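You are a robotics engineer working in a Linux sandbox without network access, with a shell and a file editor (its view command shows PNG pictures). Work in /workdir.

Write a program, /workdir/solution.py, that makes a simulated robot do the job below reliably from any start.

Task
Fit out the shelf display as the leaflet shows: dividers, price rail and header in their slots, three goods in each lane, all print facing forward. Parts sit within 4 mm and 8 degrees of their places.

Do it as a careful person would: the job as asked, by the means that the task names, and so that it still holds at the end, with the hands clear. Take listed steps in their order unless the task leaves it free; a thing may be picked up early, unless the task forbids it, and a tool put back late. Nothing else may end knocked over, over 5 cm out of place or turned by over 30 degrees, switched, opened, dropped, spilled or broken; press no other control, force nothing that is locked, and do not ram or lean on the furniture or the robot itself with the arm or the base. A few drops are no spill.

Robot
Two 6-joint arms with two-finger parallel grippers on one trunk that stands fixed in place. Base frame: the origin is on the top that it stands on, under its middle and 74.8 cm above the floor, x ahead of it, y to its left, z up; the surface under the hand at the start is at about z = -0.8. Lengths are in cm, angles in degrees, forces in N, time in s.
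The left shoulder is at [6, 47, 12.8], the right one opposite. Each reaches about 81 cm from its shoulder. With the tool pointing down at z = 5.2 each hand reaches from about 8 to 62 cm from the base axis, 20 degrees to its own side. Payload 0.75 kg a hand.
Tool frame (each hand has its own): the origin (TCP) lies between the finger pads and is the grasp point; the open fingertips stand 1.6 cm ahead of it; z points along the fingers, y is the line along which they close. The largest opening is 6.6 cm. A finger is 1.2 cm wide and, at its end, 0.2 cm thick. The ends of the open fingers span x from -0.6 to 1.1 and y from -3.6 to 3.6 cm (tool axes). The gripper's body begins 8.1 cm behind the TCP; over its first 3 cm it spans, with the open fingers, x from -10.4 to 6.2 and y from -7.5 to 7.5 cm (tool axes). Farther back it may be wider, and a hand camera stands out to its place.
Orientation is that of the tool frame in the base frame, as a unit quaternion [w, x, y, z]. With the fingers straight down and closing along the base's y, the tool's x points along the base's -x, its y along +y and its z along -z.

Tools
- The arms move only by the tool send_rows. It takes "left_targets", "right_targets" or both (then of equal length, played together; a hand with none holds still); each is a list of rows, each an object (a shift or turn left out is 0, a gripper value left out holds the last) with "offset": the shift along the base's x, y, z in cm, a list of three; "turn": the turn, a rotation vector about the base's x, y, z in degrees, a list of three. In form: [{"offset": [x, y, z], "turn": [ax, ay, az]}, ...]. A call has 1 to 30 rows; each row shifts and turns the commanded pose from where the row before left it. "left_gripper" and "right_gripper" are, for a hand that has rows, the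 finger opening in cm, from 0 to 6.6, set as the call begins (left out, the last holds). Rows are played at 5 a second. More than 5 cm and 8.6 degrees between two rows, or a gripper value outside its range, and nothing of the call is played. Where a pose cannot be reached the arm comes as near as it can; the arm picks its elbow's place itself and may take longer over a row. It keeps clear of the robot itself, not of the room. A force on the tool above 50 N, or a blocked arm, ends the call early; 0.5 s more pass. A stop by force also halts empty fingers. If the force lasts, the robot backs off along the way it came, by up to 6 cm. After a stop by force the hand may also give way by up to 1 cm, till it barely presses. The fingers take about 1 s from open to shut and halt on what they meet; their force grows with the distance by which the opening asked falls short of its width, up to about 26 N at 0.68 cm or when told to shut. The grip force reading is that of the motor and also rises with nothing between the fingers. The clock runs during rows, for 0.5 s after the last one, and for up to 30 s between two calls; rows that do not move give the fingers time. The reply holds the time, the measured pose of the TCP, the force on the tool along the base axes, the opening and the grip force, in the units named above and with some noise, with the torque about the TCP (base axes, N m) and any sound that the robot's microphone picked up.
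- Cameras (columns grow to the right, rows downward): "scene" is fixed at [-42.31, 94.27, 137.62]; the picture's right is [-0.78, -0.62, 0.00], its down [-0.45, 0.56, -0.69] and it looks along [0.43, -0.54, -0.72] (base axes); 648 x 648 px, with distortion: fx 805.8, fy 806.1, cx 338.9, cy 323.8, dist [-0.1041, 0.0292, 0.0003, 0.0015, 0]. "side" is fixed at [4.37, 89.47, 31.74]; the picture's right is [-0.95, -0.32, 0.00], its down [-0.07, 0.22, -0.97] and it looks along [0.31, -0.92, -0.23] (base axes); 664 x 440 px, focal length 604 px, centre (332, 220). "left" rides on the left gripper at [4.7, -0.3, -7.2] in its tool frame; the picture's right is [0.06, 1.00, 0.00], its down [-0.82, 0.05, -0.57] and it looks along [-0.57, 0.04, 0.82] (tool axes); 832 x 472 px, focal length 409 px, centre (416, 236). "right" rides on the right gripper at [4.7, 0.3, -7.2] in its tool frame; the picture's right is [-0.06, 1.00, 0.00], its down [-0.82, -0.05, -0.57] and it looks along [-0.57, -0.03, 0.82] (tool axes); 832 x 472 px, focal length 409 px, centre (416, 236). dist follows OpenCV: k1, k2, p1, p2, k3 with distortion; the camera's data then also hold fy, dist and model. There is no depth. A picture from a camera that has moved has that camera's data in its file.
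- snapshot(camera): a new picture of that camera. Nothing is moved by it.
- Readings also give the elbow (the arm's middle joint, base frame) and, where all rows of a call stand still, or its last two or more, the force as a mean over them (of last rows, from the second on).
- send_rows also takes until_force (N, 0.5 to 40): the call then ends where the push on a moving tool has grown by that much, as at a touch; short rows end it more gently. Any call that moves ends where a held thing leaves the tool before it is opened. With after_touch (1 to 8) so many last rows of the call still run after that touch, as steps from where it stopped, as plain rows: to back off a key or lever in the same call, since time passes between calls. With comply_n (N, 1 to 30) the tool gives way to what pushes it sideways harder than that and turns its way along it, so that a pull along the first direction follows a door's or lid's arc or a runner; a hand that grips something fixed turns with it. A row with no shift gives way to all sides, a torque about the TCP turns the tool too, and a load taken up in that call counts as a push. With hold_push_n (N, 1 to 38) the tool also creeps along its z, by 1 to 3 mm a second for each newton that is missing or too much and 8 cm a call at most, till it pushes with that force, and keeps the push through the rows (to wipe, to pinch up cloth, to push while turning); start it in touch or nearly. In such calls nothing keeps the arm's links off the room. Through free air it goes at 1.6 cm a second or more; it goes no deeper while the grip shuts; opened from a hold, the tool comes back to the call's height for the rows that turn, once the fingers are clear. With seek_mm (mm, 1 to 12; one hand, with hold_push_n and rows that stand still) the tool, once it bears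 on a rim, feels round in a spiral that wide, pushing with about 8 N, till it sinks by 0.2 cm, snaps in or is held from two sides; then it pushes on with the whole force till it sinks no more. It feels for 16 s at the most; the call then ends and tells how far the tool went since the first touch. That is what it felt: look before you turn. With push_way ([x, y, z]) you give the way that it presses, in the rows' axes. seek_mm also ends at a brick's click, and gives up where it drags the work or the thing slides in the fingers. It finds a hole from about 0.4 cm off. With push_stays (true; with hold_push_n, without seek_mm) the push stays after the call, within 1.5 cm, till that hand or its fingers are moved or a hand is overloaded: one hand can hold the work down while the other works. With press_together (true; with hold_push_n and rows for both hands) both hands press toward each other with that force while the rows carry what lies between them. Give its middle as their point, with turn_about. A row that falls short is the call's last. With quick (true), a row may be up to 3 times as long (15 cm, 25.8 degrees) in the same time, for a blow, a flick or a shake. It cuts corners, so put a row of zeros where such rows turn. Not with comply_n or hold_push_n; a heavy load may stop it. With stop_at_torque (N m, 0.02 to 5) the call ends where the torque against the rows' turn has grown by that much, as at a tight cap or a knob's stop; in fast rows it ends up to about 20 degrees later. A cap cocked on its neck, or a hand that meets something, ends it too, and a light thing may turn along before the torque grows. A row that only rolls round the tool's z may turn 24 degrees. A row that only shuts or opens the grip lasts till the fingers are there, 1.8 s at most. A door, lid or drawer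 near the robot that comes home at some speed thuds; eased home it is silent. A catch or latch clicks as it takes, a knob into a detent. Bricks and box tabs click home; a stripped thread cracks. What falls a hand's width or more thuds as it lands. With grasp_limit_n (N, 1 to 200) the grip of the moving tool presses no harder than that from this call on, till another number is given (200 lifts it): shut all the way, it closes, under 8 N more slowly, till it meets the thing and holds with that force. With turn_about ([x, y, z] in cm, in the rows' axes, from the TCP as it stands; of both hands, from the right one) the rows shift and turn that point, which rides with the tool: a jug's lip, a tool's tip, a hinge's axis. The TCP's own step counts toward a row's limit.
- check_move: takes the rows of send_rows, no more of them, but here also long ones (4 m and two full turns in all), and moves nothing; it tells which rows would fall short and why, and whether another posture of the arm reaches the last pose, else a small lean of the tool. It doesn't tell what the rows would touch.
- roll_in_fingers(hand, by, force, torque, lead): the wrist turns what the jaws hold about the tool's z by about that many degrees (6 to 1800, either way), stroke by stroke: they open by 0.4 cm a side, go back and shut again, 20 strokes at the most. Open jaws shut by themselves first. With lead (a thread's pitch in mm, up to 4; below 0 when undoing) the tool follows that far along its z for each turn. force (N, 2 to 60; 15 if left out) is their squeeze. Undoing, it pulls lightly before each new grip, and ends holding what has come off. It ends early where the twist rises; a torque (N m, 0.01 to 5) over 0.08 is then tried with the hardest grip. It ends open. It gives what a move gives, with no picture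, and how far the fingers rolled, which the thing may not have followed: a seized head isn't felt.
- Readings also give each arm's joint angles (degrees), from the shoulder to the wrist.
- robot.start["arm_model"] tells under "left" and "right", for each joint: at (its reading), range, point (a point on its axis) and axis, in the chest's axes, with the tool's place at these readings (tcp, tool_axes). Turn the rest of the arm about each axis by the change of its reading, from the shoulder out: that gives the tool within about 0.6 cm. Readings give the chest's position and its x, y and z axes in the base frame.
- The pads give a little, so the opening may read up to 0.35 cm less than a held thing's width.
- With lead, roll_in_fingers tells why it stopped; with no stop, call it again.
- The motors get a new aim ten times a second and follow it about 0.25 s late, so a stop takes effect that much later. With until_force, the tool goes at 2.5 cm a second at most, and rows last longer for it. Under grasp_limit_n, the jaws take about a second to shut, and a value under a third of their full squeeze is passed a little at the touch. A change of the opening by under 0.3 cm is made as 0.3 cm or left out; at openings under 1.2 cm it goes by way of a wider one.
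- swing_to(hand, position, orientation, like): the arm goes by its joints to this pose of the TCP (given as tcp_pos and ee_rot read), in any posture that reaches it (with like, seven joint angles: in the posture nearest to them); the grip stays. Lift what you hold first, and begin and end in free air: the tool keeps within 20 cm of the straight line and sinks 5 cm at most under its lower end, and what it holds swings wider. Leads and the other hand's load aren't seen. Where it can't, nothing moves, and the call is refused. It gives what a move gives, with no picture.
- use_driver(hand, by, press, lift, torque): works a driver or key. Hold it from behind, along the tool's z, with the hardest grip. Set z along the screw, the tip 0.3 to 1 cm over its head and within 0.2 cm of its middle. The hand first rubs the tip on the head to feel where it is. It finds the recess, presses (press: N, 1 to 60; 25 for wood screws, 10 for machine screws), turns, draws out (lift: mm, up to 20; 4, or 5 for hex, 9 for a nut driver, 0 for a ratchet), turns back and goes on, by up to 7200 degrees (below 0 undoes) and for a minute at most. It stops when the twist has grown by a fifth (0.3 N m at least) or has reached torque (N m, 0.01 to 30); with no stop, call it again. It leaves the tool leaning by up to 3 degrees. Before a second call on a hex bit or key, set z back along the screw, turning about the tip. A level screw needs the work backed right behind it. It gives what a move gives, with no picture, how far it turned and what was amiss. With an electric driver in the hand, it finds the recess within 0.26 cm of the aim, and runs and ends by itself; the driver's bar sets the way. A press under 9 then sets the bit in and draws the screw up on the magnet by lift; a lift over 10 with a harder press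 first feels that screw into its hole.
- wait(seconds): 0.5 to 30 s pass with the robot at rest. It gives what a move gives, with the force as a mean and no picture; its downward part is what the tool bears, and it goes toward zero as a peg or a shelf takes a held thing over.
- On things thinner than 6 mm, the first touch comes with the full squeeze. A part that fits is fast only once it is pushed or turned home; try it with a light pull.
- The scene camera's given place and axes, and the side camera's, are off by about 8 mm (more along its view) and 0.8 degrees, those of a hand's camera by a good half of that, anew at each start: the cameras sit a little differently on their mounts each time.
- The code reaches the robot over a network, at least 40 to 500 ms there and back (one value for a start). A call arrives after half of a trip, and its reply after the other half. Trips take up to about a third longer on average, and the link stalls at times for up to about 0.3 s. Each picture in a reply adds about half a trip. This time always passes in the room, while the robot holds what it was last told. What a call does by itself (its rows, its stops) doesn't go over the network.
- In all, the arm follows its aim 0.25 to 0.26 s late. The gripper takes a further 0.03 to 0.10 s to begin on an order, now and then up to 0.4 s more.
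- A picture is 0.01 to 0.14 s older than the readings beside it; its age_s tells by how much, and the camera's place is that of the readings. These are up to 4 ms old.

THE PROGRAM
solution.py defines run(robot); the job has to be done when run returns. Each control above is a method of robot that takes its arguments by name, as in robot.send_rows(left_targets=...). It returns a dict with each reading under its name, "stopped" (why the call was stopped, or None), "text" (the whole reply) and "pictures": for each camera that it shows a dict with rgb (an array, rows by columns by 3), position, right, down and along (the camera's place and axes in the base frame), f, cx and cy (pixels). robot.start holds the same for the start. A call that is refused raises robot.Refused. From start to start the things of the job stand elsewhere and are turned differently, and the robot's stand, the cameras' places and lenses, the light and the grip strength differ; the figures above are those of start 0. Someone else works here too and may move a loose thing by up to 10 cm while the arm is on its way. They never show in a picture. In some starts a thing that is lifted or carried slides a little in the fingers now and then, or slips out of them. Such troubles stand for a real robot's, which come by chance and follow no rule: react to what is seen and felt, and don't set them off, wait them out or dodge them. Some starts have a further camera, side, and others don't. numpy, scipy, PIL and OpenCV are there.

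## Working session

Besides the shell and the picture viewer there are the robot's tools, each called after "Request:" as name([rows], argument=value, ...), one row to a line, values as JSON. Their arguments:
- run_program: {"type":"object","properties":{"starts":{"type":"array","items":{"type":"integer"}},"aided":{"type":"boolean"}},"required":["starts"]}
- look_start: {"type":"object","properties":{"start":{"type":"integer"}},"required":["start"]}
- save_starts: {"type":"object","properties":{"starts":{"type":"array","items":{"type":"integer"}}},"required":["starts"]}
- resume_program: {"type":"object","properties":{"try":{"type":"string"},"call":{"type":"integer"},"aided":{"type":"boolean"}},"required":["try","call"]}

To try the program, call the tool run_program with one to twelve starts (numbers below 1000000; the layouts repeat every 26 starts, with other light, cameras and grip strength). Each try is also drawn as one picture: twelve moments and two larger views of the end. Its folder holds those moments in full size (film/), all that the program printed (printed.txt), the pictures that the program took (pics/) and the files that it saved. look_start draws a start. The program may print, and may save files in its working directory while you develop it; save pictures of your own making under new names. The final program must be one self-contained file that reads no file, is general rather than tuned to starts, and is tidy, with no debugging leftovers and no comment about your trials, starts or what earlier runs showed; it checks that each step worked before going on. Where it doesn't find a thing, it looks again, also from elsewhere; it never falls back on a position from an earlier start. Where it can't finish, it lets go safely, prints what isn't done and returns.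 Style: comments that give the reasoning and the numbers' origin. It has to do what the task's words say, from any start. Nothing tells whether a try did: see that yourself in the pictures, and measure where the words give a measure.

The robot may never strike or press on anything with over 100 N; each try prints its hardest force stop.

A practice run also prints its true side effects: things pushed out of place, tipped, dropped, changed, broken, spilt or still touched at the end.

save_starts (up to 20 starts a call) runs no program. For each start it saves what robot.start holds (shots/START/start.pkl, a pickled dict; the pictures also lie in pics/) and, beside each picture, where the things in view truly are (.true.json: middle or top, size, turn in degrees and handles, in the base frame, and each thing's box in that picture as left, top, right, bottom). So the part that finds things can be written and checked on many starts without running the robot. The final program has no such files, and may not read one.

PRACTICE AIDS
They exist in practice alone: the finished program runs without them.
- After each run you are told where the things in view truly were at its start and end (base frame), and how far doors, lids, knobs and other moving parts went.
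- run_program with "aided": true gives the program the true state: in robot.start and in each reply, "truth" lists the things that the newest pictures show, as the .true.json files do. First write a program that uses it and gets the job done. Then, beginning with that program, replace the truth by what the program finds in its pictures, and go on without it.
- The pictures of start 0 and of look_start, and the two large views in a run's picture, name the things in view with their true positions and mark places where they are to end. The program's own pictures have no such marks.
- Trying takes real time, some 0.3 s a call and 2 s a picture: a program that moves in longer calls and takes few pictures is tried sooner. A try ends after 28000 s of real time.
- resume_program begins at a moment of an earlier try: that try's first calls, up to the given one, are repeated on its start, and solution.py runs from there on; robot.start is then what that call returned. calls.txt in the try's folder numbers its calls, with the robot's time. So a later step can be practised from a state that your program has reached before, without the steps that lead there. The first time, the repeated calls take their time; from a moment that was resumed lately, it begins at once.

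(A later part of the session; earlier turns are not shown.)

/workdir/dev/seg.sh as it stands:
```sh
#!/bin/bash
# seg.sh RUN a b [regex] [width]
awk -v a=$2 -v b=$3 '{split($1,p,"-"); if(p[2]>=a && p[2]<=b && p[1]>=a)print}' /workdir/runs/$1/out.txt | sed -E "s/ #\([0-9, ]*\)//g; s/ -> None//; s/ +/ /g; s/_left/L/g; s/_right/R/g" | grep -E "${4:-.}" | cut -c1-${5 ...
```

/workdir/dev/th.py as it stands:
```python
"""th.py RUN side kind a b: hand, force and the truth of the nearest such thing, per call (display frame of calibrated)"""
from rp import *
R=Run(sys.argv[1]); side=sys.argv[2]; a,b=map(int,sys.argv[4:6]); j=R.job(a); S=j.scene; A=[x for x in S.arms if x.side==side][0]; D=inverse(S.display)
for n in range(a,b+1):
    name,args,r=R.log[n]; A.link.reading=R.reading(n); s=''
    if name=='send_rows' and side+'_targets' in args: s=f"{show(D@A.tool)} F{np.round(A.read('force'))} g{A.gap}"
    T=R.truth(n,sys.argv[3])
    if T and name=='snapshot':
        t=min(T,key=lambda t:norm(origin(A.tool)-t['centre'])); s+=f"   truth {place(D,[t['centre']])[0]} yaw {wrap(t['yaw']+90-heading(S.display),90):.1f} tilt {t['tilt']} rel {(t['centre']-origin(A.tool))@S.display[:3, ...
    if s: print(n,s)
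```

Request:
run_program(starts=[69,84,89,91,92,93,94,96,97,98,99,100], aided=true)

```text
start 69: the program ran to its end; ended at 2785 s after 1221 calls; force stops 0; side effects: none; picture: runs/036_start69/film.png
truly, at the start (base frame, cm): shelf divider middle [34.6, 23.2, 3.2], turned -13.0 degrees; shelf divider middle [33.7, 19.5, 3.2], turned -13.0 degrees; shelf divider middle [32.9, 15.7, 3.2], turned -13.0 degrees; shelf divider middle [32.0, 12.0, 3.2], turned -13.0 degrees; price rail middle [45.7, 14.7, 2.2], turned -103.0 degrees; header board middle [50.2, 13.7, 10.0], turned -103.0 degrees; dish soap bottle middle [17.5, -14.2, 6.7], turned 96.0 degrees; dish soap bottle middle [27.1, -32.8, 6.7], turned -134.0 degrees; dish soap bottle middle [-2.1, -18.2, 6.7], turned -157.0 degrees; scouring powder can middle [17.9, -22.4, 5.6], turned 163.0 degrees; scouring powder can middle [12.3, -58.5, 5.6], turned 131.0 degrees; scouring powder can middle [-4.6, -28.3, 5.6], turned 60.0 degrees; soap pad box middle [20.3, 0.2, 4.6], turned 67.0 degrees; soap pad box middle [47.0, -41.2, 4.6], turned -75.0 degrees; soap pad box middle [38.5, -58.3, 4.6], turned 85.0 degrees; leaflet middle [57.5, -16.2, 13.0], turned -103.0 degrees
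truly, at the end (base frame, cm): shelf divider middle [34.3, -2.6, 3.2], turned -13.0 degrees; shelf divider middle [30.1, -21.1, 3.2], turned -13.0 degrees; shelf divider middle [31.5, -15.0, 3.2], turned -13.0 degrees; shelf divider middle [32.9, -8.8, 3.2], turned -13.0 degrees; price rail middle [24.6, -9.9, 3.2], turned -103.0 degrees; header board middle [40.1, -13.8, 10.0], turned -103.0 degrees; dish soap bottle middle [33.6, -5.6, 8.2], turned -103.0 degrees; dish soap bottle middle [38.3, -6.9, 8.2], turned -103.0 degrees; dish soap bottle middle [28.8, -4.5, 8.2], turned -104.0 degrees; scouring powder can middle [37.0, -13.0, 7.1], turned -103.0 degrees; scouring powder can middle [27.4, -10.9, 7.1], turned -103.0 degrees; scouring powder can middle [32.3, -11.8, 7.1], turned -102.0 degrees; soap pad box middle [30.6, -18.0, 6.2], turned -103.0 degrees; soap pad box middle [26.0, -16.9, 6.2], turned -103.0 degrees; soap pad box middle [35.7, -19.2, 6.2], turned -103.0 degrees; leaflet middle [57.5, -16.2, 13.0], turned -103.0 degrees

start 84: the program ran to its end; ended at 1916 s after 710 calls; force stops 0; side effects: none; picture: runs/036_start84/film.png
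truly, at the start (base frame, cm): shelf divider middle [32.0, 27.0, 3.2], turned -5.0 degrees; shelf divider middle [31.6, 22.9, 3.2], turned -5.0 degrees; shelf divider middle [31.3, 18.8, 3.2], turned -5.0 degrees; shelf divider middle [30.9, 14.6, 3.2], turned -5.0 degrees; price rail middle [43.9, 19.8, 2.1], turned -95.0 degrees; header board middle [48.9, 19.4, 10.6], turned -95.0 degrees; dish soap bottle middle [31.7, -42.7, 6.9], turned -51.0 degrees; dish soap bottle middle [23.0, -37.9, 6.9], turned -161.0 degrees; dish soap bottle middle [27.7, -27.9, 6.9], turned 81.0 degrees; scouring powder can middle [18.2, -15.2, 5.8], turned 107.0 degrees; scouring powder can middle [30.2, -54.2, 5.8], turned -112.0 degrees; scouring powder can middle [36.3, -34.3, 5.8], turned -54.0 degrees; soap pad box middle [10.6, -27.8, 4.7], turned -88.0 degrees; soap pad box middle [17.3, -56.5, 4.7], turned 62.0 degrees; soap pad box middle [44.8, -52.3, 4.7], turned 11.0 degrees; leaflet middle [55.9, -16.4, 12.0], turned -90.0 degrees
truly, at the end (base frame, cm): shelf divider middle [35.4, 1.7, 3.2], turned -5.0 degrees; shelf divider middle [34.8, -5.1, 3.2], turned -5.0 degrees; shelf divider middle [33.7, -18.7, 3.2], turned -5.0 degrees; shelf divider middle [34.2, -11.9, 3.2], turned -5.0 degrees; price rail middle [26.1, -7.8, 2.1], turned -95.0 degrees; header board middle [43.5, -9.2, 10.6], turned -95.0 degrees; dish soap bottle middle [40.3, -2.1, 8.6], turned -93.0 degrees; dish soap bottle middle [29.8, -1.1, 8.6], turned -94.0 degrees; dish soap bottle middle [35.0, -1.7, 8.6], turned -95.0 degrees; scouring powder can middle [34.5, -8.4, 7.4], turned -94.0 degrees; scouring powder can middle [29.2, -8.1, 7.4], turned -95.0 degrees; scouring powder can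 middle [39.8, -8.8, 7.4], turned -95.0 degrees; soap pad box middle [28.8, -14.9, 6.4], turned -95.0 degrees; soap pad box middle [33.9, -15.4, 6.4], turned -95.0 degrees; soap pad box middle [39.2, -15.7, 6.4], turned -95.0 degrees; leaflet middle [55.9, -16.4, 12.0], turned -90.0 degrees

start 89: the program ran to its end; ended at 2251 s after 845 calls; force stops 0; side effects: none; picture: runs/036_start89/film.png
truly, at the start (base frame, cm): shelf divider middle [19.5, 36.3, 3.4], turned 12.0 degrees; shelf divider middle [20.4, 32.4, 3.4], turned 12.0 degrees; shelf divider middle [21.2, 28.4, 3.4], turned 12.0 degrees; shelf divider middle [22.0, 24.5, 3.4], turned 12.0 degrees; price rail middle [33.1, 33.0, 2.3], turned -78.0 degrees; header board middle [37.8, 34.0, 10.5], turned -78.0 degrees; dish soap bottle middle [34.9, -39.6, 7.0], turned 18.0 degrees; dish soap bottle middle [40.4, -46.0, 7.0], turned -93.0 degrees; dish soap bottle middle [45.3, -25.2, 7.0], turned 33.0 degrees; scouring powder can middle [7.4, -10.9, 5.9], turned 97.0 degrees; scouring powder can middle [24.4, -29.5, 5.9], turned -159.0 degrees; scouring powder can middle [42.7, -13.2, 5.9], turned 38.0 degrees; soap pad box middle [17.8, -3.3, 4.9], turned -151.0 degrees; soap pad box middle [23.2, -19.9, 4.9], turned -97.0 degrees; soap pad box middle [59.9, -28.3, 4.9], turned 124.0 degrees; leaflet middle [56.4, 5.0, 12.8], turned -79.0 degrees
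truly, at the end (base frame, cm): shelf divider middle [30.1, 12.9, 3.4], turned 12.0 degrees; shelf divider middle [31.5, 6.4, 3.4], turned 12.0 degrees; shelf divider middle [34.3, -6.5, 3.4], turned 12.0 degrees; shelf divider middle [32.9, -0.1, 3.4], turned 12.0 degrees; price rail middle [24.2, 1.5, 2.3], turned -78.0 degrees; header board middle [40.4, 4.9, 10.5], turned -78.0 degrees; dish soap bottle middle [25.8, 8.5, 8.6], turned -77.0 degrees; dish soap bottle middle [31.0, 9.6, 8.6], turned -78.0 degrees; dish soap bottle middle [36.0, 10.7, 8.6], turned -79.0 degrees; scouring powder can middle [32.4, 3.2, 7.5], turned -78.0 degrees; scouring powder can middle [37.3, 4.4, 7.5], turned -77.0 degrees; scouring powder can middle [27.2, 2.2, 7.5], turned -78.0 degrees; soap pad box middle [33.7, -3.3, 6.5], turned -78.0 degrees; soap pad box middle [38.9, -2.4, 6.5], turned -78.0 degrees; soap pad box middle [28.7, -4.4, 6.5], turned -78.0 degrees; leaflet middle [56.4, 5.0, 12.8], turned -79.0 degrees

start 91: the program ran to its end; ended at 1959 s after 843 calls; force stops 0; side effects: none; picture: runs/036_start91/film.png
truly, at the start (base frame, cm): shelf divider middle [26.8, 33.3, 2.6], turned 2.0 degrees; shelf divider middle [27.0, 29.4, 2.6], turned 2.0 degrees; shelf divider middle [27.1, 25.6, 2.6], turned 2.0 degrees; shelf divider middle [27.3, 21.7, 2.6], turned 2.0 degrees; price rail middle [39.7, 28.0, 1.5], turned -88.0 degrees; header board middle [44.4, 28.2, 9.4], turned -88.0 degrees; dish soap bottle middle [21.8, -12.0, 6.0], turned -123.0 degrees; dish soap bottle middle [55.6, -32.2, 6.0], turned -6.0 degrees; dish soap bottle middle [25.6, -20.1, 6.0], turned 12.0 degrees; scouring powder can middle [30.4,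 -28.9, 4.9], turned 45.0 degrees; scouring powder can middle [6.4, -23.8, 4.9], turned 134.0 degrees; scouring powder can middle [45.1, -39.7, 4.9], turned -93.0 degrees; soap pad box middle [21.5, -32.5, 4.0], turned -141.0 degrees; soap pad box middle [22.1, -46.5, 4.0], turned -46.0 degrees; soap pad box middle [44.2, -48.2, 4.0], turned 57.0 degrees; leaflet middle [58.6, -3.6, 12.6], turned -90.0 degrees
truly, at the end (base frame, cm): shelf divider middle [33.4, 8.3, 2.6], turned 2.0 degrees; shelf divider middle [33.7, 1.9, 2.6], turned 2.0 degrees; shelf divider middle [34.2, -10.8, 2.6], turned 2.0 degrees; shelf divider middle [34.0, -4.4, 2.6], turned 2.0 degrees; price rail middle [26.0, -1.6, 1.5], turned -88.0 degrees; header board middle [42.0, -0.9, 9.4], turned -88.0 degrees; dish soap bottle middle [38.3, 5.4, 7.5], turned -89.0 degrees; dish soap bottle middle [33.6, 5.1, 7.5], turned -88.0 degrees; dish soap bottle middle [28.6, 5.0, 7.5], turned -91.0 degrees; scouring powder can middle [28.9, -1.5, 6.5], turned -88.0 degrees; scouring powder can middle [33.9, -1.2, 6.5], turned -88.0 degrees; scouring powder can middle [38.8, -1.0, 6.5], turned -88.0 degrees; soap pad box middle [29.2, -7.9, 5.5], turned -87.0 degrees; soap pad box middle [34.2, -7.7, 5.5], turned -88.0 degrees; soap pad box middle [39.0, -7.5, 5.5], turned -87.0 degrees; leaflet middle [58.6, -3.6, 12.6], turned -90.0 degrees

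start 92: the program ran to its end; ended at 1837 s after 799 calls; force stops 0; side effects: none; picture: runs/036_start92/film.png
truly, at the start (base frame, cm): shelf divider middle [30.7, 28.4, 2.9], turned 1.0 degrees; shelf divider middle [30.7, 24.4, 2.9], turned 1.0 degrees; shelf divider middle [30.8, 20.4, 2.9], turned 1.0 degrees; shelf divider middle [30.9, 16.5, 2.9], turned 1.0 degrees; price rail middle [43.4, 22.7, 1.8], turned -89.0 degrees; header board middle [48.1, 22.7, 9.9], turned -89.0 degrees; dish soap bottle middle [45.8, -30.3, 6.5], turned -154.0 degrees; dish soap bottle middle [20.1, -43.9, 6.5], turned 88.0 degrees; dish soap bottle middle [42.9, -50.7, 6.5], turned 13.0 degrees; scouring powder can middle [5.2, -30.2, 5.4], turned -101.0 degrees; scouring powder can middle [34.4, -34.4, 5.4], turned 22.0 degrees; scouring powder can middle [15.5, -18.2, 5.4], turned -161.0 degrees; soap pad box middle [24.5, -8.3, 4.4], turned -6.0 degrees; soap pad box middle [19.5, -29.6, 4.4], turned 2.0 degrees; soap pad box middle [33.1, -46.0, 4.4], turned 136.0 degrees; leaflet middle [61.9, -9.0, 13.7], turned -89.0 degrees
truly, at the end (base frame, cm): shelf divider middle [36.9, -9.7, 2.9], turned 1.0 degrees; shelf divider middle [36.7, 3.3, 2.9], turned 1.0 degrees; shelf divider middle [37.0, -16.3, 2.9], turned 1.0 degrees; shelf divider middle [36.7, -3.2, 2.9], turned 1.0 degrees; price rail middle [28.7, -6.6, 1.8], turned -89.0 degrees; header board middle [45.0, -6.3, 9.9], turned -89.0 degrees; dish soap bottle middle [36.7, 0.0, 8.0], turned -89.0 degrees; dish soap bottle middle [31.6, 0.1, 8.0], turned -87.0 degrees; dish soap bottle middle [41.9, 0.2, 8.0], turned -90.0 degrees; scouring powder can middle [31.9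, -6.6, 7.0], turned -92.0 degrees; scouring powder can middle [42.0, -6.3, 7.0], turned -89.0 degrees; scouring powder can middle [36.8, -6.5, 7.0], turned -89.0 degrees; soap pad box middle [31.8, -13.0, 6.0], turned -89.0 degrees; soap pad box middle [42.0, -12.8, 6.0], turned -89.0 degrees; soap pad box middle [37.0, -13.0, 6.0], turned -89.0 degrees; leaflet middle [61.9, -9.0, 13.7], turned -89.0 degrees

start 93: the program ran to its end; ended at 1898 s after 822 calls; force stops 0; side effects: none; picture: runs/036_start93/film.png
truly, at the start (base frame, cm): shelf divider middle [23.8, 36.7, 2.9], turned 9.0 degrees; shelf divider middle [24.5, 32.5, 2.9], turned 9.0 degrees; shelf divider middle [25.1, 28.2, 2.9], turned 9.0 degrees; shelf divider middle [25.8, 24.0, 2.9], turned 9.0 degrees; price rail middle [37.1, 32.3, 1.7], turned -81.0 degrees; header board middle [42.2, 33.0, 10.5], turned -81.0 degrees; dish soap bottle middle [44.4, -16.6, 6.7], turned 12.0 degrees; dish soap bottle middle [9.9, -32.2, 6.7], turned 37.0 degrees; dish soap bottle middle [12.9, -5.8, 6.7], turned 171.0 degrees; scouring powder can middle [50.9, -31.9, 5.5], turned 166.0 degrees; scouring powder can middle [37.3, -43.7, 5.5], turned -138.0 degrees; scouring powder can middle [35.9, -18.8, 5.5], turned -64.0 degrees; soap pad box middle [36.1, -29.7, 4.5], turned -93.0 degrees; soap pad box middle [57.5, -42.8, 4.5], turned -164.0 degrees; soap pad box middle [14.9, -16.8, 4.5], turned 131.0 degrees; leaflet middle [58.3, 2.0, 12.0], turned -82.0 degrees
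truly, at the end (base frame, cm): shelf divider middle [33.1, 13.0, 2.9], turned 9.0 degrees; shelf divider middle [34.1, 6.0, 2.9], turned 9.0 degrees; shelf divider middle [35.3, -1.0, 2.9], turned 9.0 degrees; shelf divider middle [36.4, -8.0, 2.9], turned 9.0 degrees; price rail middle [26.1, 1.2, 1.7], turned -81.0 degrees; header board middle [44.0, 3.9, 10.5], turned -81.0 degrees; dish soap bottle middle [33.6, 9.6, 8.4], turned -85.0 degrees; dish soap bottle middle [28.2, 8.7, 8.4], turned -81.0 degrees; dish soap bottle middle [39.2, 10.5, 8.4], turned -81.0 degrees; scouring powder can middle [34.7, 2.5, 7.3], turned -82.0 degrees; scouring powder can middle [29.3, 1.7, 7.3], turned -82.0 degrees; scouring powder can middle [40.1, 3.4, 7.3], turned -81.0 degrees; soap pad box middle [41.2, -3.7, 6.2], turned -81.0 degrees; soap pad box middle [35.7, -4.7, 6.2], turned -81.0 degrees; soap pad box middle [30.3, -5.3, 6.2], turned -82.0 degrees

start 94: the program ran to its end; ended at 2174 s after 910 calls; force stops 0; side effects: none; picture: runs/036_start94/film.png
truly, at the start (base frame, cm): shelf divider middle [23.1, 36.3, 2.8], turned 10.0 degrees; shelf divider middle [23.7, 32.5, 2.8], turned 10.0 degrees; shelf divider middle [24.4, 28.7, 2.8], turned 10.0 degrees; shelf divider middle [25.1, 24.9, 2.8], turned 10.0 degrees; price rail middle [36.6, 32.8, 1.7], turned -80.0 degrees; header board middle [41.1, 33.6, 9.6], turned -80.0 degrees; dish soap bottle middle [16.8, 2.8, 6.2], turned -61.0 degrees; dish soap bottle middle [13.2, -10.6, 6.2], turned -2.0 degrees; dish soap bottle middle [42.3, -13.7, 6.2], turned 94.0 degrees; scouring powder can middle [20.9, -39.8, 5.2], turned 144.0 degrees; scouring powder can middle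 [38.7, -35.9, 5.2], turned 150.0 degrees; scouring powder can middle [60.5, -25.9, 5.2], turned -25.0 degrees; soap pad box middle [31.2, -18.3, 4.2], turned -64.0 degrees; soap pad box middle [45.3, -20.7, 4.2], turned 98.0 degrees; soap pad box middle [21.3, -7.4, 4.2], turned -30.0 degrees; leaflet middle [59.8, 4.5, 13.7], turned -80.0 degrees
truly, at the end (base frame, cm): shelf divider middle [33.0, 12.4, 2.8], turned 10.0 degrees; shelf divider middle [36.4, -6.4, 2.8], turned 10.0 degrees; shelf divider middle [34.1, 6.1, 2.8], turned 10.0 degrees; shelf divider middle [35.1, -0.1, 2.8], turned 10.0 degrees; price rail middle [26.9, 1.6, 1.7], turned -80.0 degrees; header board middle [42.7, 4.5, 9.6], turned -80.0 degrees; dish soap bottle middle [38.4, 10.1, 7.8], turned -80.0 degrees; dish soap bottle middle [33.4, 9.4, 7.8], turned -79.0 degrees; dish soap bottle middle [28.7, 8.5, 7.8], turned -80.0 degrees; scouring powder can middle [34.8, 3.0, 6.7], turned -80.0 degrees; scouring powder can middle [39.7, 3.8, 6.7], turned -82.0 degrees; scouring powder can middle [29.9, 2.1, 6.7], turned -80.0 degrees; soap pad box middle [35.9, -3.3, 5.8], turned -80.0 degrees; soap pad box middle [30.9, -4.0, 5.8], turned -81.0 degrees; soap pad box middle [40.7, -2.5, 5.8], turned -80.0 degrees

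start 96: the program ran to its end; ended at 1935 s after 749 calls; force stops 0; side effects: none; picture: runs/036_start96/film.png
truly, at the start (base frame, cm): shelf divider middle [26.7, 36.0, 3.3], turned 8.0 degrees; shelf divider middle [27.2, 32.2, 3.3], turned 8.0 degrees; shelf divider middle [27.7, 28.5, 3.3], turned 8.0 degrees; shelf divider middle [28.3, 24.7, 3.3], turned 8.0 degrees; price rail middle [40.0, 32.2, 2.3], turned -82.0 degrees; header board middle [44.6, 32.8, 10.1], turned -82.0 degrees; dish soap bottle middle [35.4, -47.8, 6.7], turned 124.0 degrees; dish soap bottle middle [37.1, -29.1, 6.7], turned 165.0 degrees; dish soap bottle middle [22.8, 5.2, 6.7], turned 18.0 degrees; scouring powder can middle [35.2, -21.8, 5.7], turned -167.0 degrees; scouring powder can middle [44.4, -16.3, 5.7], turned -137.0 degrees; scouring powder can middle [25.0, -11.2, 5.7], turned 31.0 degrees; soap pad box middle [13.7, -3.6, 4.7], turned 116.0 degrees; soap pad box middle [11.0, -15.2, 4.7], turned -103.0 degrees; soap pad box middle [43.0, -39.3, 4.7], turned 91.0 degrees; leaflet middle [60.1, -1.9, 13.9], turned -83.0 degrees
truly, at the end (base frame, cm): shelf divider middle [35.7, 11.7, 3.3], turned 8.0 degrees; shelf divider middle [38.4, -6.9, 3.3], turned 8.0 degrees; shelf divider middle [36.5, 5.5, 3.3], turned 8.0 degrees; shelf divider middle [37.5, -0.7, 3.3], turned 8.0 degrees; price rail middle [29.4, 1.4, 2.3], turned -82.0 degrees; header board middle [45.0, 3.5, 10.1], turned -82.0 degrees; dish soap bottle middle [36.2, 8.7, 8.2], turned -80.0 degrees; dish soap bottle middle [31.2, 8.0, 8.2], turned -83.0 degrees; dish soap bottle middle [40.9, 9.2, 8.2], turned -83.0 degrees; scouring powder can middle [32.3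, 1.8, 7.2], turned -82.0 degrees; scouring powder can middle [37.0, 2.4, 7.2], turned -83.0 degrees; scouring powder can middle [41.9, 3.0, 7.2], turned -82.0 degrees; soap pad box middle [33.0, -4.5, 6.2], turned -81.0 degrees; soap pad box middle [42.7, -3.0, 6.2], turned -82.0 degrees; soap pad box middle [37.9, -3.8, 6.2], turned -82.0 degrees; leaflet middle [60.1, -1.9, 13.9], turned -83.0 degrees

start 97: the program ran to its end; ended at 1799 s after 798 calls; force stops 0; side effects: none; picture: runs/036_start97/film.png
truly, at the start (base frame, cm): shelf divider middle [28.1, 33.6, 3.1], turned 3.0 degrees; shelf divider middle [28.3, 29.5, 3.1], turned 3.0 degrees; shelf divider middle [28.6, 25.3, 3.1], turned 3.0 degrees; shelf divider middle [28.8, 21.2, 3.1], turned 3.0 degrees; price rail middle [40.9, 28.1, 2.0], turned -87.0 degrees; header board middle [45.9, 28.4, 10.5], turned -87.0 degrees; dish soap bottle middle [22.7, -30.9, 6.8], turned -127.0 degrees; dish soap bottle middle [21.7, -20.9, 6.8], turned 136.0 degrees; dish soap bottle middle [17.2, 2.0, 6.8], turned -127.0 degrees; scouring powder can middle [44.1, -23.1, 5.7], turned 87.0 degrees; scouring powder can middle [43.8, -32.0, 5.7], turned -131.0 degrees; scouring powder can middle [23.2, -12.5, 5.7], turned 117.0 degrees; soap pad box middle [23.6, -41.7, 4.6], turned 87.0 degrees; soap pad box middle [57.3, -30.8, 4.6], turned -3.0 degrees; soap pad box middle [37.4, -47.7, 4.6], turned -18.0 degrees; leaflet middle [59.1, -3.5, 11.7], turned -84.0 degrees
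truly, at the end (base frame, cm): shelf divider middle [35.1, 9.0, 3.1], turned 3.0 degrees; shelf divider middle [35.4, 2.2, 3.1], turned 3.0 degrees; shelf divider middle [35.8, -4.7, 3.1], turned 3.0 degrees; shelf divider middle [36.2, -11.5, 3.1], turned 3.0 degrees; price rail middle [27.1, -1.8, 2.0], turned -87.0 degrees; header board middle [44.4, -0.8, 10.5], turned -87.0 degrees; dish soap bottle middle [35.3, 5.6, 8.5], turned -92.0 degrees; dish soap bottle middle [29.9, 5.5, 8.5], turned -87.0 degrees; dish soap bottle middle [40.5, 5.9, 8.5], turned -86.0 degrees; scouring powder can middle [30.2, -1.5, 7.4], turned -88.0 degrees; scouring powder can middle [41.1, -0.9, 7.4], turned -87.0 degrees; scouring powder can middle [35.7, -1.3, 7.4], turned -87.0 degrees; soap pad box middle [36.1, -7.9, 6.3], turned -86.0 degrees; soap pad box middle [30.6, -8.4, 6.3], turned -87.0 degrees; soap pad box middle [41.3, -7.7, 6.3], turned -87.0 degrees; leaflet middle [59.1, -3.5, 11.7], turned -84.0 degrees

start 98: the program ran to its end; ended at 2036 s after 821 calls; force stops 0; side effects: none; picture: runs/036_start98/film.png
truly, at the start (base frame, cm): shelf divider middle [26.3, 29.8, 2.7], turned -3.0 degrees; shelf divider middle [26.1, 26.0, 2.7], turned -3.0 degrees; shelf divider middle [26.0, 22.2, 2.7], turned -3.0 degrees; shelf divider middle [25.8, 18.3, 2.7], turned -3.0 degrees; price rail middle [38.8, 23.4, 1.7], turned -93.0 degrees; header board middle [43.3, 23.2, 9.4], turned -93.0 degrees; dish soap bottle middle [46.6, -52.8, 6.1], turned 104.0 degrees; dish soap bottle middle [15.2, -31.7, 6.1], turned -54.0 degrees; dish soap bottle middle [37.0, -32.6, 6.1], turned -136.0 degrees; scouring powder can middle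 [15.5, -11.2, 5.1], turned -115.0 degrees; scouring powder can middle [20.0, -23.6, 5.1], turned 52.0 degrees; scouring powder can middle [46.2, -42.9, 5.1], turned 43.0 degrees; soap pad box middle [38.0, -20.2, 4.1], turned -9.0 degrees; soap pad box middle [30.5, -20.4, 4.1], turned 2.0 degrees; soap pad box middle [26.8, -37.2, 4.1], turned -124.0 degrees; leaflet middle [54.3, -13.2, 13.2], turned -91.0 degrees
truly, at the end (base frame, cm): shelf divider middle [30.6, 4.2, 2.7], turned -3.0 degrees; shelf divider middle [30.3, -2.1, 2.7], turned -3.0 degrees; shelf divider middle [29.7, -14.6, 2.7], turned -3.0 degrees; shelf divider middle [30.0, -8.3, 2.7], turned -3.0 degrees; price rail middle [22.5, -4.8, 1.7], turned -93.0 degrees; header board middle [38.0, -5.6, 9.4], turned -93.0 degrees; dish soap bottle middle [30.4, 1.1, 7.6], turned -93.0 degrees; dish soap bottle middle [25.5, 1.5, 7.6], turned -92.0 degrees; dish soap bottle middle [35.3, 0.9, 7.6], turned -93.0 degrees; scouring powder can middle [35.1, -5.3, 6.6], turned -92.0 degrees; scouring powder can middle [30.0, -5.2, 6.6], turned -93.0 degrees; scouring powder can middle [25.4, -4.8, 6.6], turned -94.0 degrees; soap pad box middle [34.8, -11.5, 5.6], turned -92.0 degrees; soap pad box middle [29.7, -11.4, 5.6], turned -92.0 degrees; soap pad box middle [24.9, -11.1, 5.6], turned -93.0 degrees; leaflet middle [54.3, -13.2, 13.2], turned -91.0 degrees

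start 99: the program ran to its end; ended at 1860 s after 762 calls; force stops 0; side effects: none; picture: runs/036_start99/film.png
truly, at the start (base frame, cm): shelf divider middle [34.9, 29.9, 3.0], turned -5.0 degrees; shelf divider middle [34.6, 25.7, 3.0], turned -5.0 degrees; shelf divider middle [34.3, 21.6, 3.0], turned -5.0 degrees; shelf divider middle [33.9, 17.5, 3.0], turned -5.0 degrees; price rail middle [46.9, 22.7, 1.9], turned -95.0 degrees; header board middle [51.9, 22.3, 10.4], turned -95.0 degrees; dish soap bottle middle [28.8, -55.1, 6.7], turned -174.0 degrees; dish soap bottle middle [29.2, -23.0, 6.7], turned -1.0 degrees; dish soap bottle middle [46.2, -27.8, 6.7], turned 39.0 degrees; scouring powder can middle [22.0, 5.4, 5.6], turned -108.0 degrees; scouring powder can middle [25.1, -36.5, 5.6], turned 83.0 degrees; scouring powder can middle [34.6, -32.5, 5.6], turned -80.0 degrees; soap pad box middle [18.3, -15.8, 4.5], turned -108.0 degrees; soap pad box middle [61.5, -35.7, 4.5], turned 63.0 degrees; soap pad box middle [46.9, -43.3, 4.5], turned -77.0 degrees; leaflet middle [63.5, -2.6, 12.6], turned -96.0 degrees
truly, at the end (base frame, cm): shelf divider middle [38.5, 4.6, 3.0], turned -5.0 degrees; shelf divider middle [37.4, -9.1, 3.0], turned -5.0 degrees; shelf divider middle [36.8, -15.9, 3.0], turned -5.0 degrees; shelf divider middle [37.9, -2.2, 3.0], turned -4.0 degrees; price rail middle [29.2, -5.0, 1.9], turned -95.0 degrees; header board middle [46.4, -6.4, 10.4], turned -95.0 degrees; dish soap bottle middle [32.9, 1.6, 8.4], turned -95.0 degrees; dish soap bottle middle [43.5, 0.8, 8.4], turned -94.0 degrees; dish soap bottle middle [38.1, 1.2, 8.4], turned -95.0 degrees; scouring powder can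 middle [37.7, -5.8, 7.2], turned -94.0 degrees; scouring powder can middle [32.3, -5.4, 7.2], turned -94.0 degrees; scouring powder can middle [42.9, -6.1, 7.2], turned -95.0 degrees; soap pad box middle [37.2, -12.4, 6.2], turned -95.0 degrees; soap pad box middle [31.7, -12.1, 6.2], turned -95.0 degrees; soap pad box middle [42.6, -13.0, 6.2], turned -95.0 degrees; leaflet middle [63.5, -2.6, 12.6], turned -96.0 degrees

start 100: the program ran to its end; ended at 1807 s after 699 calls; force stops 0; side effects: none; picture: runs/036_start100/film.png
truly, at the start (base frame, cm): shelf divider middle [35.9, 23.3, 2.9], turned -7.0 degrees; shelf divider middle [35.5, 19.5, 2.9], turned -7.0 degrees; shelf divider middle [35.0, 15.8, 2.9], turned -7.0 degrees; shelf divider middle [34.6, 12.1, 2.9], turned -7.0 degrees; price rail middle [47.9, 16.2, 1.9], turned -97.0 degrees; header board middle [52.4, 15.7, 9.5], turned -97.0 degrees; dish soap bottle middle [41.9, -45.7, 6.2], turned -4.0 degrees; dish soap bottle middle [36.2, -37.9, 6.2], turned -147.0 degrees; dish soap bottle middle [21.3, -49.4, 6.2], turned 172.0 degrees; scouring powder can middle [21.8, -17.4, 5.2], turned -121.0 degrees; scouring powder can middle [14.4, -11.4, 5.2], turned 21.0 degrees; scouring powder can middle [55.2, -48.6, 5.2], turned 128.0 degrees; soap pad box middle [27.4, -31.6, 4.3], turned -44.0 degrees; soap pad box middle [13.3, -31.1, 4.3], turned -76.0 degrees; soap pad box middle [43.5, -30.0, 4.3], turned -24.0 degrees; leaflet middle [61.8, -17.7, 13.3], turned -97.0 degrees
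truly, at the end (base frame, cm): shelf divider middle [38.4, -2.6, 2.9], turned -7.0 degrees; shelf divider middle [36.2, -20.9, 2.9], turned -7.0 degrees; shelf divider middle [36.9, -14.8, 2.9], turned -7.0 degrees; shelf divider middle [37.6, -8.7, 2.9], turned -7.0 degrees; price rail middle [29.8, -10.8, 1.9], turned -97.0 degrees; header board middle [45.3, -12.7, 9.5], turned -97.0 degrees; dish soap bottle middle [33.4, -5.1, 7.7], turned -96.0 degrees; dish soap bottle middle [42.7, -6.1, 7.7], turned -96.0 degrees; dish soap bottle middle [38.0, -5.6, 7.7], turned -96.0 degrees; scouring powder can middle [37.3, -11.6, 6.7], turned -96.0 degrees; scouring powder can middle [42.1, -12.2, 6.7], turned -97.0 degrees; scouring powder can middle [32.5, -11.0, 6.7], turned -96.0 degrees; soap pad box middle [36.4, -17.9, 5.8], turned -96.0 degrees; soap pad box middle [31.8, -17.2, 5.8], turned -97.0 degrees; soap pad box middle [41.3, -18.4, 5.8], turned -97.0 degrees; leaflet middle [61.8, -17.7, 13.3], turned -97.0 degrees
```

```bash
cd /workdir/dev; python3 jd.py 036; python3 t47.py 036; python3 t48.py 036 | head -5; tail -3 ../runs/036_start69/out.txt | cut -c1-200; grep -E "^CK.*rail|^OFF price|^SETBACK" ../runs/036_start69/out.txt | cut -c1-150
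```

```text
== 036_start69 DONE worst pri4:1.07 box8:0.19 bot6:0.15[-0.05  0.24  1.04] ang 180(pri) ['calls 1221']
    SB the tabs of the price rail miss their slots [390] 
    SB a price rail is not where it was [420, 441, 466, 498] 6
    SB a price rail is not found [584] 
== 036_start84 DONE worst hea14:0.19 box11:0.15 can7:0.14[0.18 0.04 0.06] ang 3(bot) ['calls 710']
== 036_start89 DONE worst box5:0.27 can10:0.21 bot9:0.21[ 0.22 -0.16  0.01] ang 1(bot) ['calls 845']
    SB the left arm finds no free way [553] 
== 036_start91 DONE worst bot6:0.22 box8:0.13 can10:0.10[-0.2   0.06 -0.05] ang 4(bot) ['calls 843']
== 036_start92 DONE worst hea14:0.24 can13:0.21 can7:0.13[-0.24  0.   -0.03] ang 3(can) ['calls 799']
    SB a box has moved [586] 
    SB there is no way to get a box to its place [772, 779, 784] 
== 036_start93 DONE worst hea14:0.28 box8:0.24 bot6:0.20[ 0.27 -0.06  0.02] ang 4(bot) ['calls 822']
    SB a box has moved [460] 
== 036_start94 DONE worst box11:0.19 can7:0.19 can13:0.16[0.04 0.18 0.03] ang 2(can) ['calls 910']
    SB the can has swivelled in the fingers [444] 
== 036_start96 DONE worst can13:0.16 box5:0.16 bot6:0.15[0.14 0.08 0.04] ang 2(bot) ['calls 749']
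== 036_start97 DONE worst box8:0.24 bot12:0.23 can7:0.20[ 0.13  0.21 -0.  ] ang 5(bot) ['calls 798']
== 036_start98 DONE worst hea14:0.25 box5:0.22 bot12:0.20[-0.24 -0.02 -0.01] ang 2(hea) ['calls 821']
== 036_start99 DONE worst box5:0.22 box8:0.17 can13:0.17[ 0.22 -0.04  0.01] ang 1(div) ['calls 762']
    SB the right arm stopped: stopped in row 12 (right hand): the h [564] 
    note 564 heard: thud 1
    note 564  (right hand): the held thing left the tool 1
== 036_start100 DONE worst can13:0.16 box8:0.16 bot6:0.14[-0.06  0.15 -0.  ] ang 1(hea) ['calls 699']
div 48 probes [ 0 41  5  2]
pre  mean [-0.09 -0.26  0.47] rms [0.74 0.75 3.15] p90 [1.27 1.11 1.27] max [ 1.65  1.45 20.69]
post mean [-0.07 -0.33 -0.15] rms [0.73 0.58 0.87] p90 [1.18 0.94 1.16] max [1.67 1.15 2.96]
pri 15 probes [ 0 12  1  1  0  0  0  0  0  0  0  0  0  0  1]
pre  mean [ 0.4   0.62 -1.69] rms [0.79 1.04 5.54] p90 [ 1.27  1.83 11.78] max [ 1.37  2.13 11.78]
post mean [ 0.45 -0.15 -2.14] rms [0.82 1.04 6.04] p90 [ 1.32  1.47 12.8 ] max [ 1.75  1.96 13.17]
hea 12 probes [ 0 12]
pre  mean [-0.22  0.72 -0.55] rms [0.65 1.41 0.82] p90 [0.8  1.93 1.4 ] max [1.61 2.58 1.64]
post mean [-0.33  0.8  -0.06] rms [0.88 1.07 0.8 ] p90 [1.24 1.62 1.3 ] max [2.07 1.89 1.45]
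036_start69 278 pri r 14 [ 1.1  0.2 -0.6] [1.8 0.8 4.2] 0.0 [0.43 0.64 0.63]
036_start69 641 pri r 1 [  0.8   0.1 -11.8] [  0.5  -1.5 -13.2] 0.4 [0.56 0.66 0.5 ]
036_start69 674 pri r 1 [  1.3   0.1 -11.8] [  0.9  -1.5 -12.9] 0.3 [0.44 0.63 0.64]
036_start69 711 pri r 1 [  0.9  -0.1 -11.8] [  0.7  -1.3 -12.7] 1.1 [0.44 0.67 0.6 ]
036_start84 281 pri r 1 [0.  2.  0.4] [0.1 2.  3.5] 0.0 [0.43 0.61 0.67]
036_start89 124 div l 3 [ 1.1 -0.9  0.2] [ 1.2 -0.9  0.5] -0.1 [0.62 0.45 0.64]
036_start94 318 pri r 1 [0.  0.8 5.7] [-0.   0.  -0.1] 0.1 [0.55 0.61 0.57]
036_start98 223 div l 3 [-0.3 -1.1 -0.8] [-0.3 -0.1 -1.8] 0.3 [0.67 0.21 0.71]
036_start98 337 pri r 3 [ 1.2 -0.4  1.2] [ 1.3 -0.9  0. ] 0.1 [0.45 0.67 0.59]
036_start99 221 div l 1 [-0.5  1.  20.7] [-0.2  0.1  0.1] -0.5 [0.69 0.17 0.7 ]
036_start69 295 pri 8 [(17, 4), (16, 4)] False
036_start69 686 pri 2 [(16, 17), (17, 17)] True 
036_start69 723 pri 3 [(16, 16), (17, 16)] True 
Counter({('divider', 1, 'True'): 48, ('price rail', 1, 'True'): 12, ('header', 1, 'True'): 12, ('price rail', 2, 'True'): 2, ('price rail', 2, 'Fals'): 1})
divider [-0.4  0.8  1.2  1.9  2.4  4.   6.7  9.5 12.3 16.  -2.  -1.   0.   1.   1. ]
1220-1221  park right -> None 
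1217-1221 leave  -> None 
calls 1221 t 2785.2 real 1920 cpu 115
CK 248 [price rail,-8.096,0,0,0] t 597.1
CK 263 [price rail,-8.096,0,0,0] t 635.4
CK 278 [price rail,-8.096,0,0,0] t 674.6
SETBACK 390 the tabs of the price rail miss their slots
CK 415 [price rail,-8.096,0,0,0] t 917.0
SETBACK 420 a price rail is not where it was
CK 437 [price rail,-8.096,0,0,0] t 974.7
SETBACK 441 a price rail is not where it was
CK 462 [price rail,-8.096,0,0,0] t 1028.9
SETBACK 466 a price rail is not where it was
CK 490 [price rail,-8.096,0,0,0] t 1100.7
SETBACK 498 a price rail is not where it was
CK 516 [price rail,-8.096,0,0,0] t 1162.8
SETBACK 521 a price rail is not where it was
CK 538 [price rail,-8.096,0,0,0] t 1215.1
SETBACK 542 a price rail is not where it was
SETBACK 584 a price rail is not found
CK 593 [price rail,-8.096,0,0,0] t 1345.4
CK 625 [price rail,-8.096,0,0,0] t 1417.9
CK 641 [price rail,-8.096,0,0,0] t 1457.0
CK 660 [price rail,-8.096,0,0,0] t 1493.7
CK 674 [price rail,-8.096,0,0,0] t 1525.2
CK 696 [price rail,-8.096,0,0,0] t 1563.8
CK 711 [price rail,-8.096,0,0,0] t 1602.2
CK 733 [price rail,-8.096,0,0,0] t 1639.8
OFF price rail [-0.05  0.28 -0.12  0.45  0.17 -0.33]
```

```bash
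cd /workdir/dev; python3 th.py 036_start69 right "price rail" 279 395 | cut -c1-130 | awk '!/truth/ || !s[$3 $4 $5]++' | head -70; ./seg.sh 036_start69 278 320 'locate|lower|press_home' 140 | awk '!/locate/ || !s[$1]++'
```

```text
280 <-8.36 -0.17 18.43 h-54.2 l179.6> F[-2. -5.  0.] g0.17
281 <-8.49 -0.28 5.28 h-103.1 l179.4> F[1. 0. 1.] g0.17
286    truth [-8.79  0.14  3.87] yaw 0.1 tilt 1 rel [-0.29  0.42 -1.4 ] ft [3.3, 7.2]
288 <-8.50 -0.28 3.31 h-169.4 l179.9> F[-1.  1.  2.] g0.17
289 <-8.47 -0.23 3.21 h-10.8 l179.9> F[-3. -5. 18.] g0.17
290 <-8.59 -0.23 3.84 h176.3 l179.3> F[0. 0. 0.] g0.17
291 <-8.40 -0.25 3.73 h167.0 l179.6> F[1. 4. 0.] g0.17
292 <-7.93 -0.40 3.37 h-118.1 l179.4> F[-1. -0.  2.] g0.17
293 <-7.94 -0.38 3.37 h-118.2 l179.4> F[ 1.  2. -0.] g0.17
294 <-7.90 -0.40 3.47 h-117.4 l179.4> F[1. 2. 1.] g0.17
295 <-7.84 -0.30 2.78 h-108.9 l179.7> F[-0. -2.  8.] g0.17
296 <-7.83 -0.19 2.52 h-112.0 l179.7> F[-1. -4. 17.] g0.2
297    truth [-8.07  0.11  1.57] yaw 1.1 tilt 4 rel [-0.24  0.29 -0.95] ft [0.3, 5.4]
299 <-7.83 0.08 1.57 h-161.0 l179.3> F[-1. -3. 16.] g0.17
302 <-7.88 0.12 2.97 h-167.9 l179.6> F[ 0. -0.  1.] g0.17
303 <-8.36 0.12 2.56 h-89.1 l175.4> F[-1. -4.  0.] g0.17
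304    truth [-8.57  0.09  2.57] yaw 0.1 tilt 1 rel [-0.22 -0.03  0.01] ft [1.8, 5.9]
306 <-7.85 0.23 2.15 h-87.9 l175.6> F[-1. -2.  0.] g0.17
307 <-7.89 0.10 2.21 h-90.9 l175.3> F[0. 3. 0.] g0.17
308 <-7.79 0.22 1.63 h-86.3 l175.7> F[ 0. -1. 14.] g0.17
309 <-7.77 0.26 2.90 h-85.9 l175.9> F[-0. -0. -0.] g0.17
310 <-8.07 0.20 2.33 h-89.7 l175.5> F[ 0. -0.  1.] g0.17
311    truth [-8.38  0.14  2.27] yaw 0.1 tilt 0 rel [-0.31 -0.06 -0.06] ft [1.7, 5.5]
313 <-7.73 0.31 2.29 h-88.2 l175.8> F[-2. -3. -0.] g0.17
314 <-7.73 0.10 2.33 h-90.8 l175.3> F[-2. -1. -0.] g0.17
315 <-7.63 0.18 2.27 h-91.4 l175.4> F[-0. -1. -0.] g0.17
316 <-7.70 0.22 1.63 h-94.7 l175.7> F[-1. -2. 13.] g0.17
317 <-7.69 0.17 2.90 h-94.0 l175.7> F[-0. -0.  0.] g0.17
318 <-8.42 0.18 2.49 h-89.7 l175.5> F[0. 1. 2.] g0.17
319    truth [-8.69  0.16  2.47] yaw 0.1 tilt 0 rel [-0.28 -0.02 -0.02] ft [1.9, 5.7]
321 <-7.99 0.19 2.35 h-87.8 l175.6> F[-1. -1.  0.] g0.17
322 <-7.95 0.21 1.93 h-84.5 l176.0> F[-1. -4. 15.] g0.17
323 <-7.96 0.19 3.01 h-86.3 l176.0> F[ 0.  0. -0.] g0.17
324 <-8.31 0.31 2.55 h-90.8 l175.3> F[-1. -4.  0.] g0.17
325    truth [-8.52  0.31  2.47] yaw 0.1 tilt 1 rel [-0.21 -0.   -0.08] ft [1.9, 5.8]
327 <-7.88 0.37 2.26 h-91.3 l175.4> F[-2. -2.  0.] g0.17
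328 <-7.83 0.48 1.91 h-82.0 l175.9> F[-2. -4. 16.] g0.17
329 <-7.82 0.48 2.97 h-79.2 l176.0> F[-1.  0.  0.] g0.17
330 <-8.47 0.08 2.64 h-95.1 l175.8> F[ 2.  4. -0.] g0.17
331 <-8.31 -0.15 2.47 h-89.8 l175.5> F[1. 0. 0.] g0.17
332    truth [-8.51 -0.2   2.47] yaw 0.1 tilt 1 rel [-0.2  -0.05 -0.  ] ft [1.9, 5.8]
334 <-7.82 -0.09 2.26 h-89.8 l175.5> F[-3. -4. -0.] g0.17
335 <-7.80 0.10 1.62 h-87.7 l176.2> F[-1. -1. 12.] g0.17
336 <-7.77 0.06 2.85 h-84.7 l176.3> F[0. 0. 1.] g0.17
337 <-7.85 0.10 2.52 h-91.9 l175.6> F[-1. -3. -1.] g0.17
338    truth [-8.16  0.08  2.57] yaw 0.1 tilt 1 rel [-0.31 -0.02  0.05] ft [1.9, 5.8]
340 <-7.49 0.20 2.37 h-87.2 l175.4> F[-3. -3.  1.] g0.17
341 <-7.47 0.33 1.89 h-86.9 l176.0> F[-1. -1. 14.] g0.17
342 <-7.47 0.28 2.95 h-84.1 l176.1> F[0. 1. 0.] g0.17
343 <-8.71 0.18 2.65 h-89.1 l175.4> F[0. 0. 1.] g0.17
344    truth [-8.99  0.1   2.67] yaw 0.1 tilt 1 rel [-0.27 -0.08  0.02] ft [2.0, 6.0]
346 <-8.18 0.12 2.26 h-91.5 l175.4> F[1. 0. 1.] g0.17
347 <-8.17 0.15 2.26 h-85.6 l175.6> F[ 1. -1. -0.] g0.17
348 <-8.32 0.22 2.26 h-94.5 l175.7> F[0. 0. 1.] g0.17
349 <-8.22 0.15 2.12 h-88.0 l175.6> F[0. 1. 0.] g0.17
350 <-8.27 0.14 1.83 h-88.7 l175.8> F[-1. -5. 15.] g0.17
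351 <-8.25 0.14 2.77 h-88.1 l175.8> F[ 0. -0. -0.] g0.17
352 <-8.16 0.30 2.39 h-90.8 l175.3> F[-2. -4. -0.] g0.17
353    truth [-8.4   0.23  2.47] yaw 0.1 tilt 1 rel [-0.25 -0.07  0.08] ft [1.8, 5.7]
355 <-7.61 0.65 2.13 h-84.1 l175.9> F[-1. -1.  0.] g0.17
356 <-7.66 0.48 2.05 h-89.6 l175.5> F[2. 3. 0.] g0.17
357 <-7.65 0.55 1.83 h-84.4 l175.9> F[-2. -3. 15.] g0.17
358 <-7.63 0.57 2.82 h-83.8 l175.9> F[ 0. -1. -0.] g0.17
359 <-8.10 -0.12 2.34 h-88.4 l175.8> F[3. 4. 0.] g0.17
360    truth [-8.31 -0.16  2.37] yaw 0.1 tilt 0 rel [-0.21 -0.03  0.03] ft [1.8, 5.6]
362 <-7.67 -0.10 2.16 h-86.7 l175.1> F[-2. -4. -1.] g0.17
363 <-7.64 0.18 1.62 h-91.7 l176.0> F[-1.  0.  9.] g0.17
364 <-7.68 0.18 2.79 h-95.5 l176.0> F[-0.  0.  1.] g0.17
365 <-8.56 0.39 2.39 h-81.1 l175.4> F[-2. -4.  0.] g0.17
366    truth [-8.84  0.34  2.47] yaw 1.1 tilt 2 rel [-0.28 -0.06  0.08] ft [1.5, 6.1]
 287-287 locate price rail<24.06 -10.18 4.30 h-13.2 l0.5> [286L,287R] [35] -> [0.631,0.382,0.000,True] <24.14 -10.14 4.78 h-13.4 l0.7> 
 288-289 lower right <24.16 -10.23 1.33 h-13.1 l0.0> 0.508 
 294-295 lower right <24.74 -10.37 1.66 h-13.1 l0.0> 0.308 
 295-296 lower right <24.74 -10.37 1.66 h-13.1 l0.0> -0.500 
 298-298 locate price rail<24.75 -10.19 2.03 h-12.9 l0.5> [297L,298R] [35] -> [0.520,0.274,0.000,True] <24.77 -10.32 2.84 h-13.0 l0.7> 
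 298-299 lower right <24.74 -10.37 1.66 h-13.1 l0.0> -0.800 
 301-301 locate price rail<24.79 -10.04 1.89 h-12.7 l1.1> [300L,301R] [35] -> [0.458,0.268,0.000,True] <24.78 -10.22 2.66 h-12.8 l1.5> 
 295-301 press_home right <24.74 -10.37 1.66 h-13.1 l0.0> [left,right] -> False 
 305-305 locate price rail<24.19 -10.25 3.23 h-13.1 l0.1> [304L,305R] [35] -> [0.621,0.339,0.000,True] <24.25 -10.26 3.37 h-13.4 l0.1> 
 307-308 lower right <24.74 -10.37 1.66 h-13.1 l0.0> 0.308 
 312-312 locate price rail<24.49 -10.24 3.14 h-13.1 l0.1> [311L,312R] [35] -> [0.590,0.338,0.000,True] <24.54 -10.26 3.15 h-13.2 l0.1> 
 315-316 lower right <24.94 -10.41 1.66 h-13.1 l0.0> 0.308 
 320-320 locate price rail<24.14 -10.19 3.31 h-13.1 l0.2> [319L,320R] [35] -> [0.588,0.360,0.000,True] <24.16 -10.17 3.22 h-13.1 l0.1> 
```

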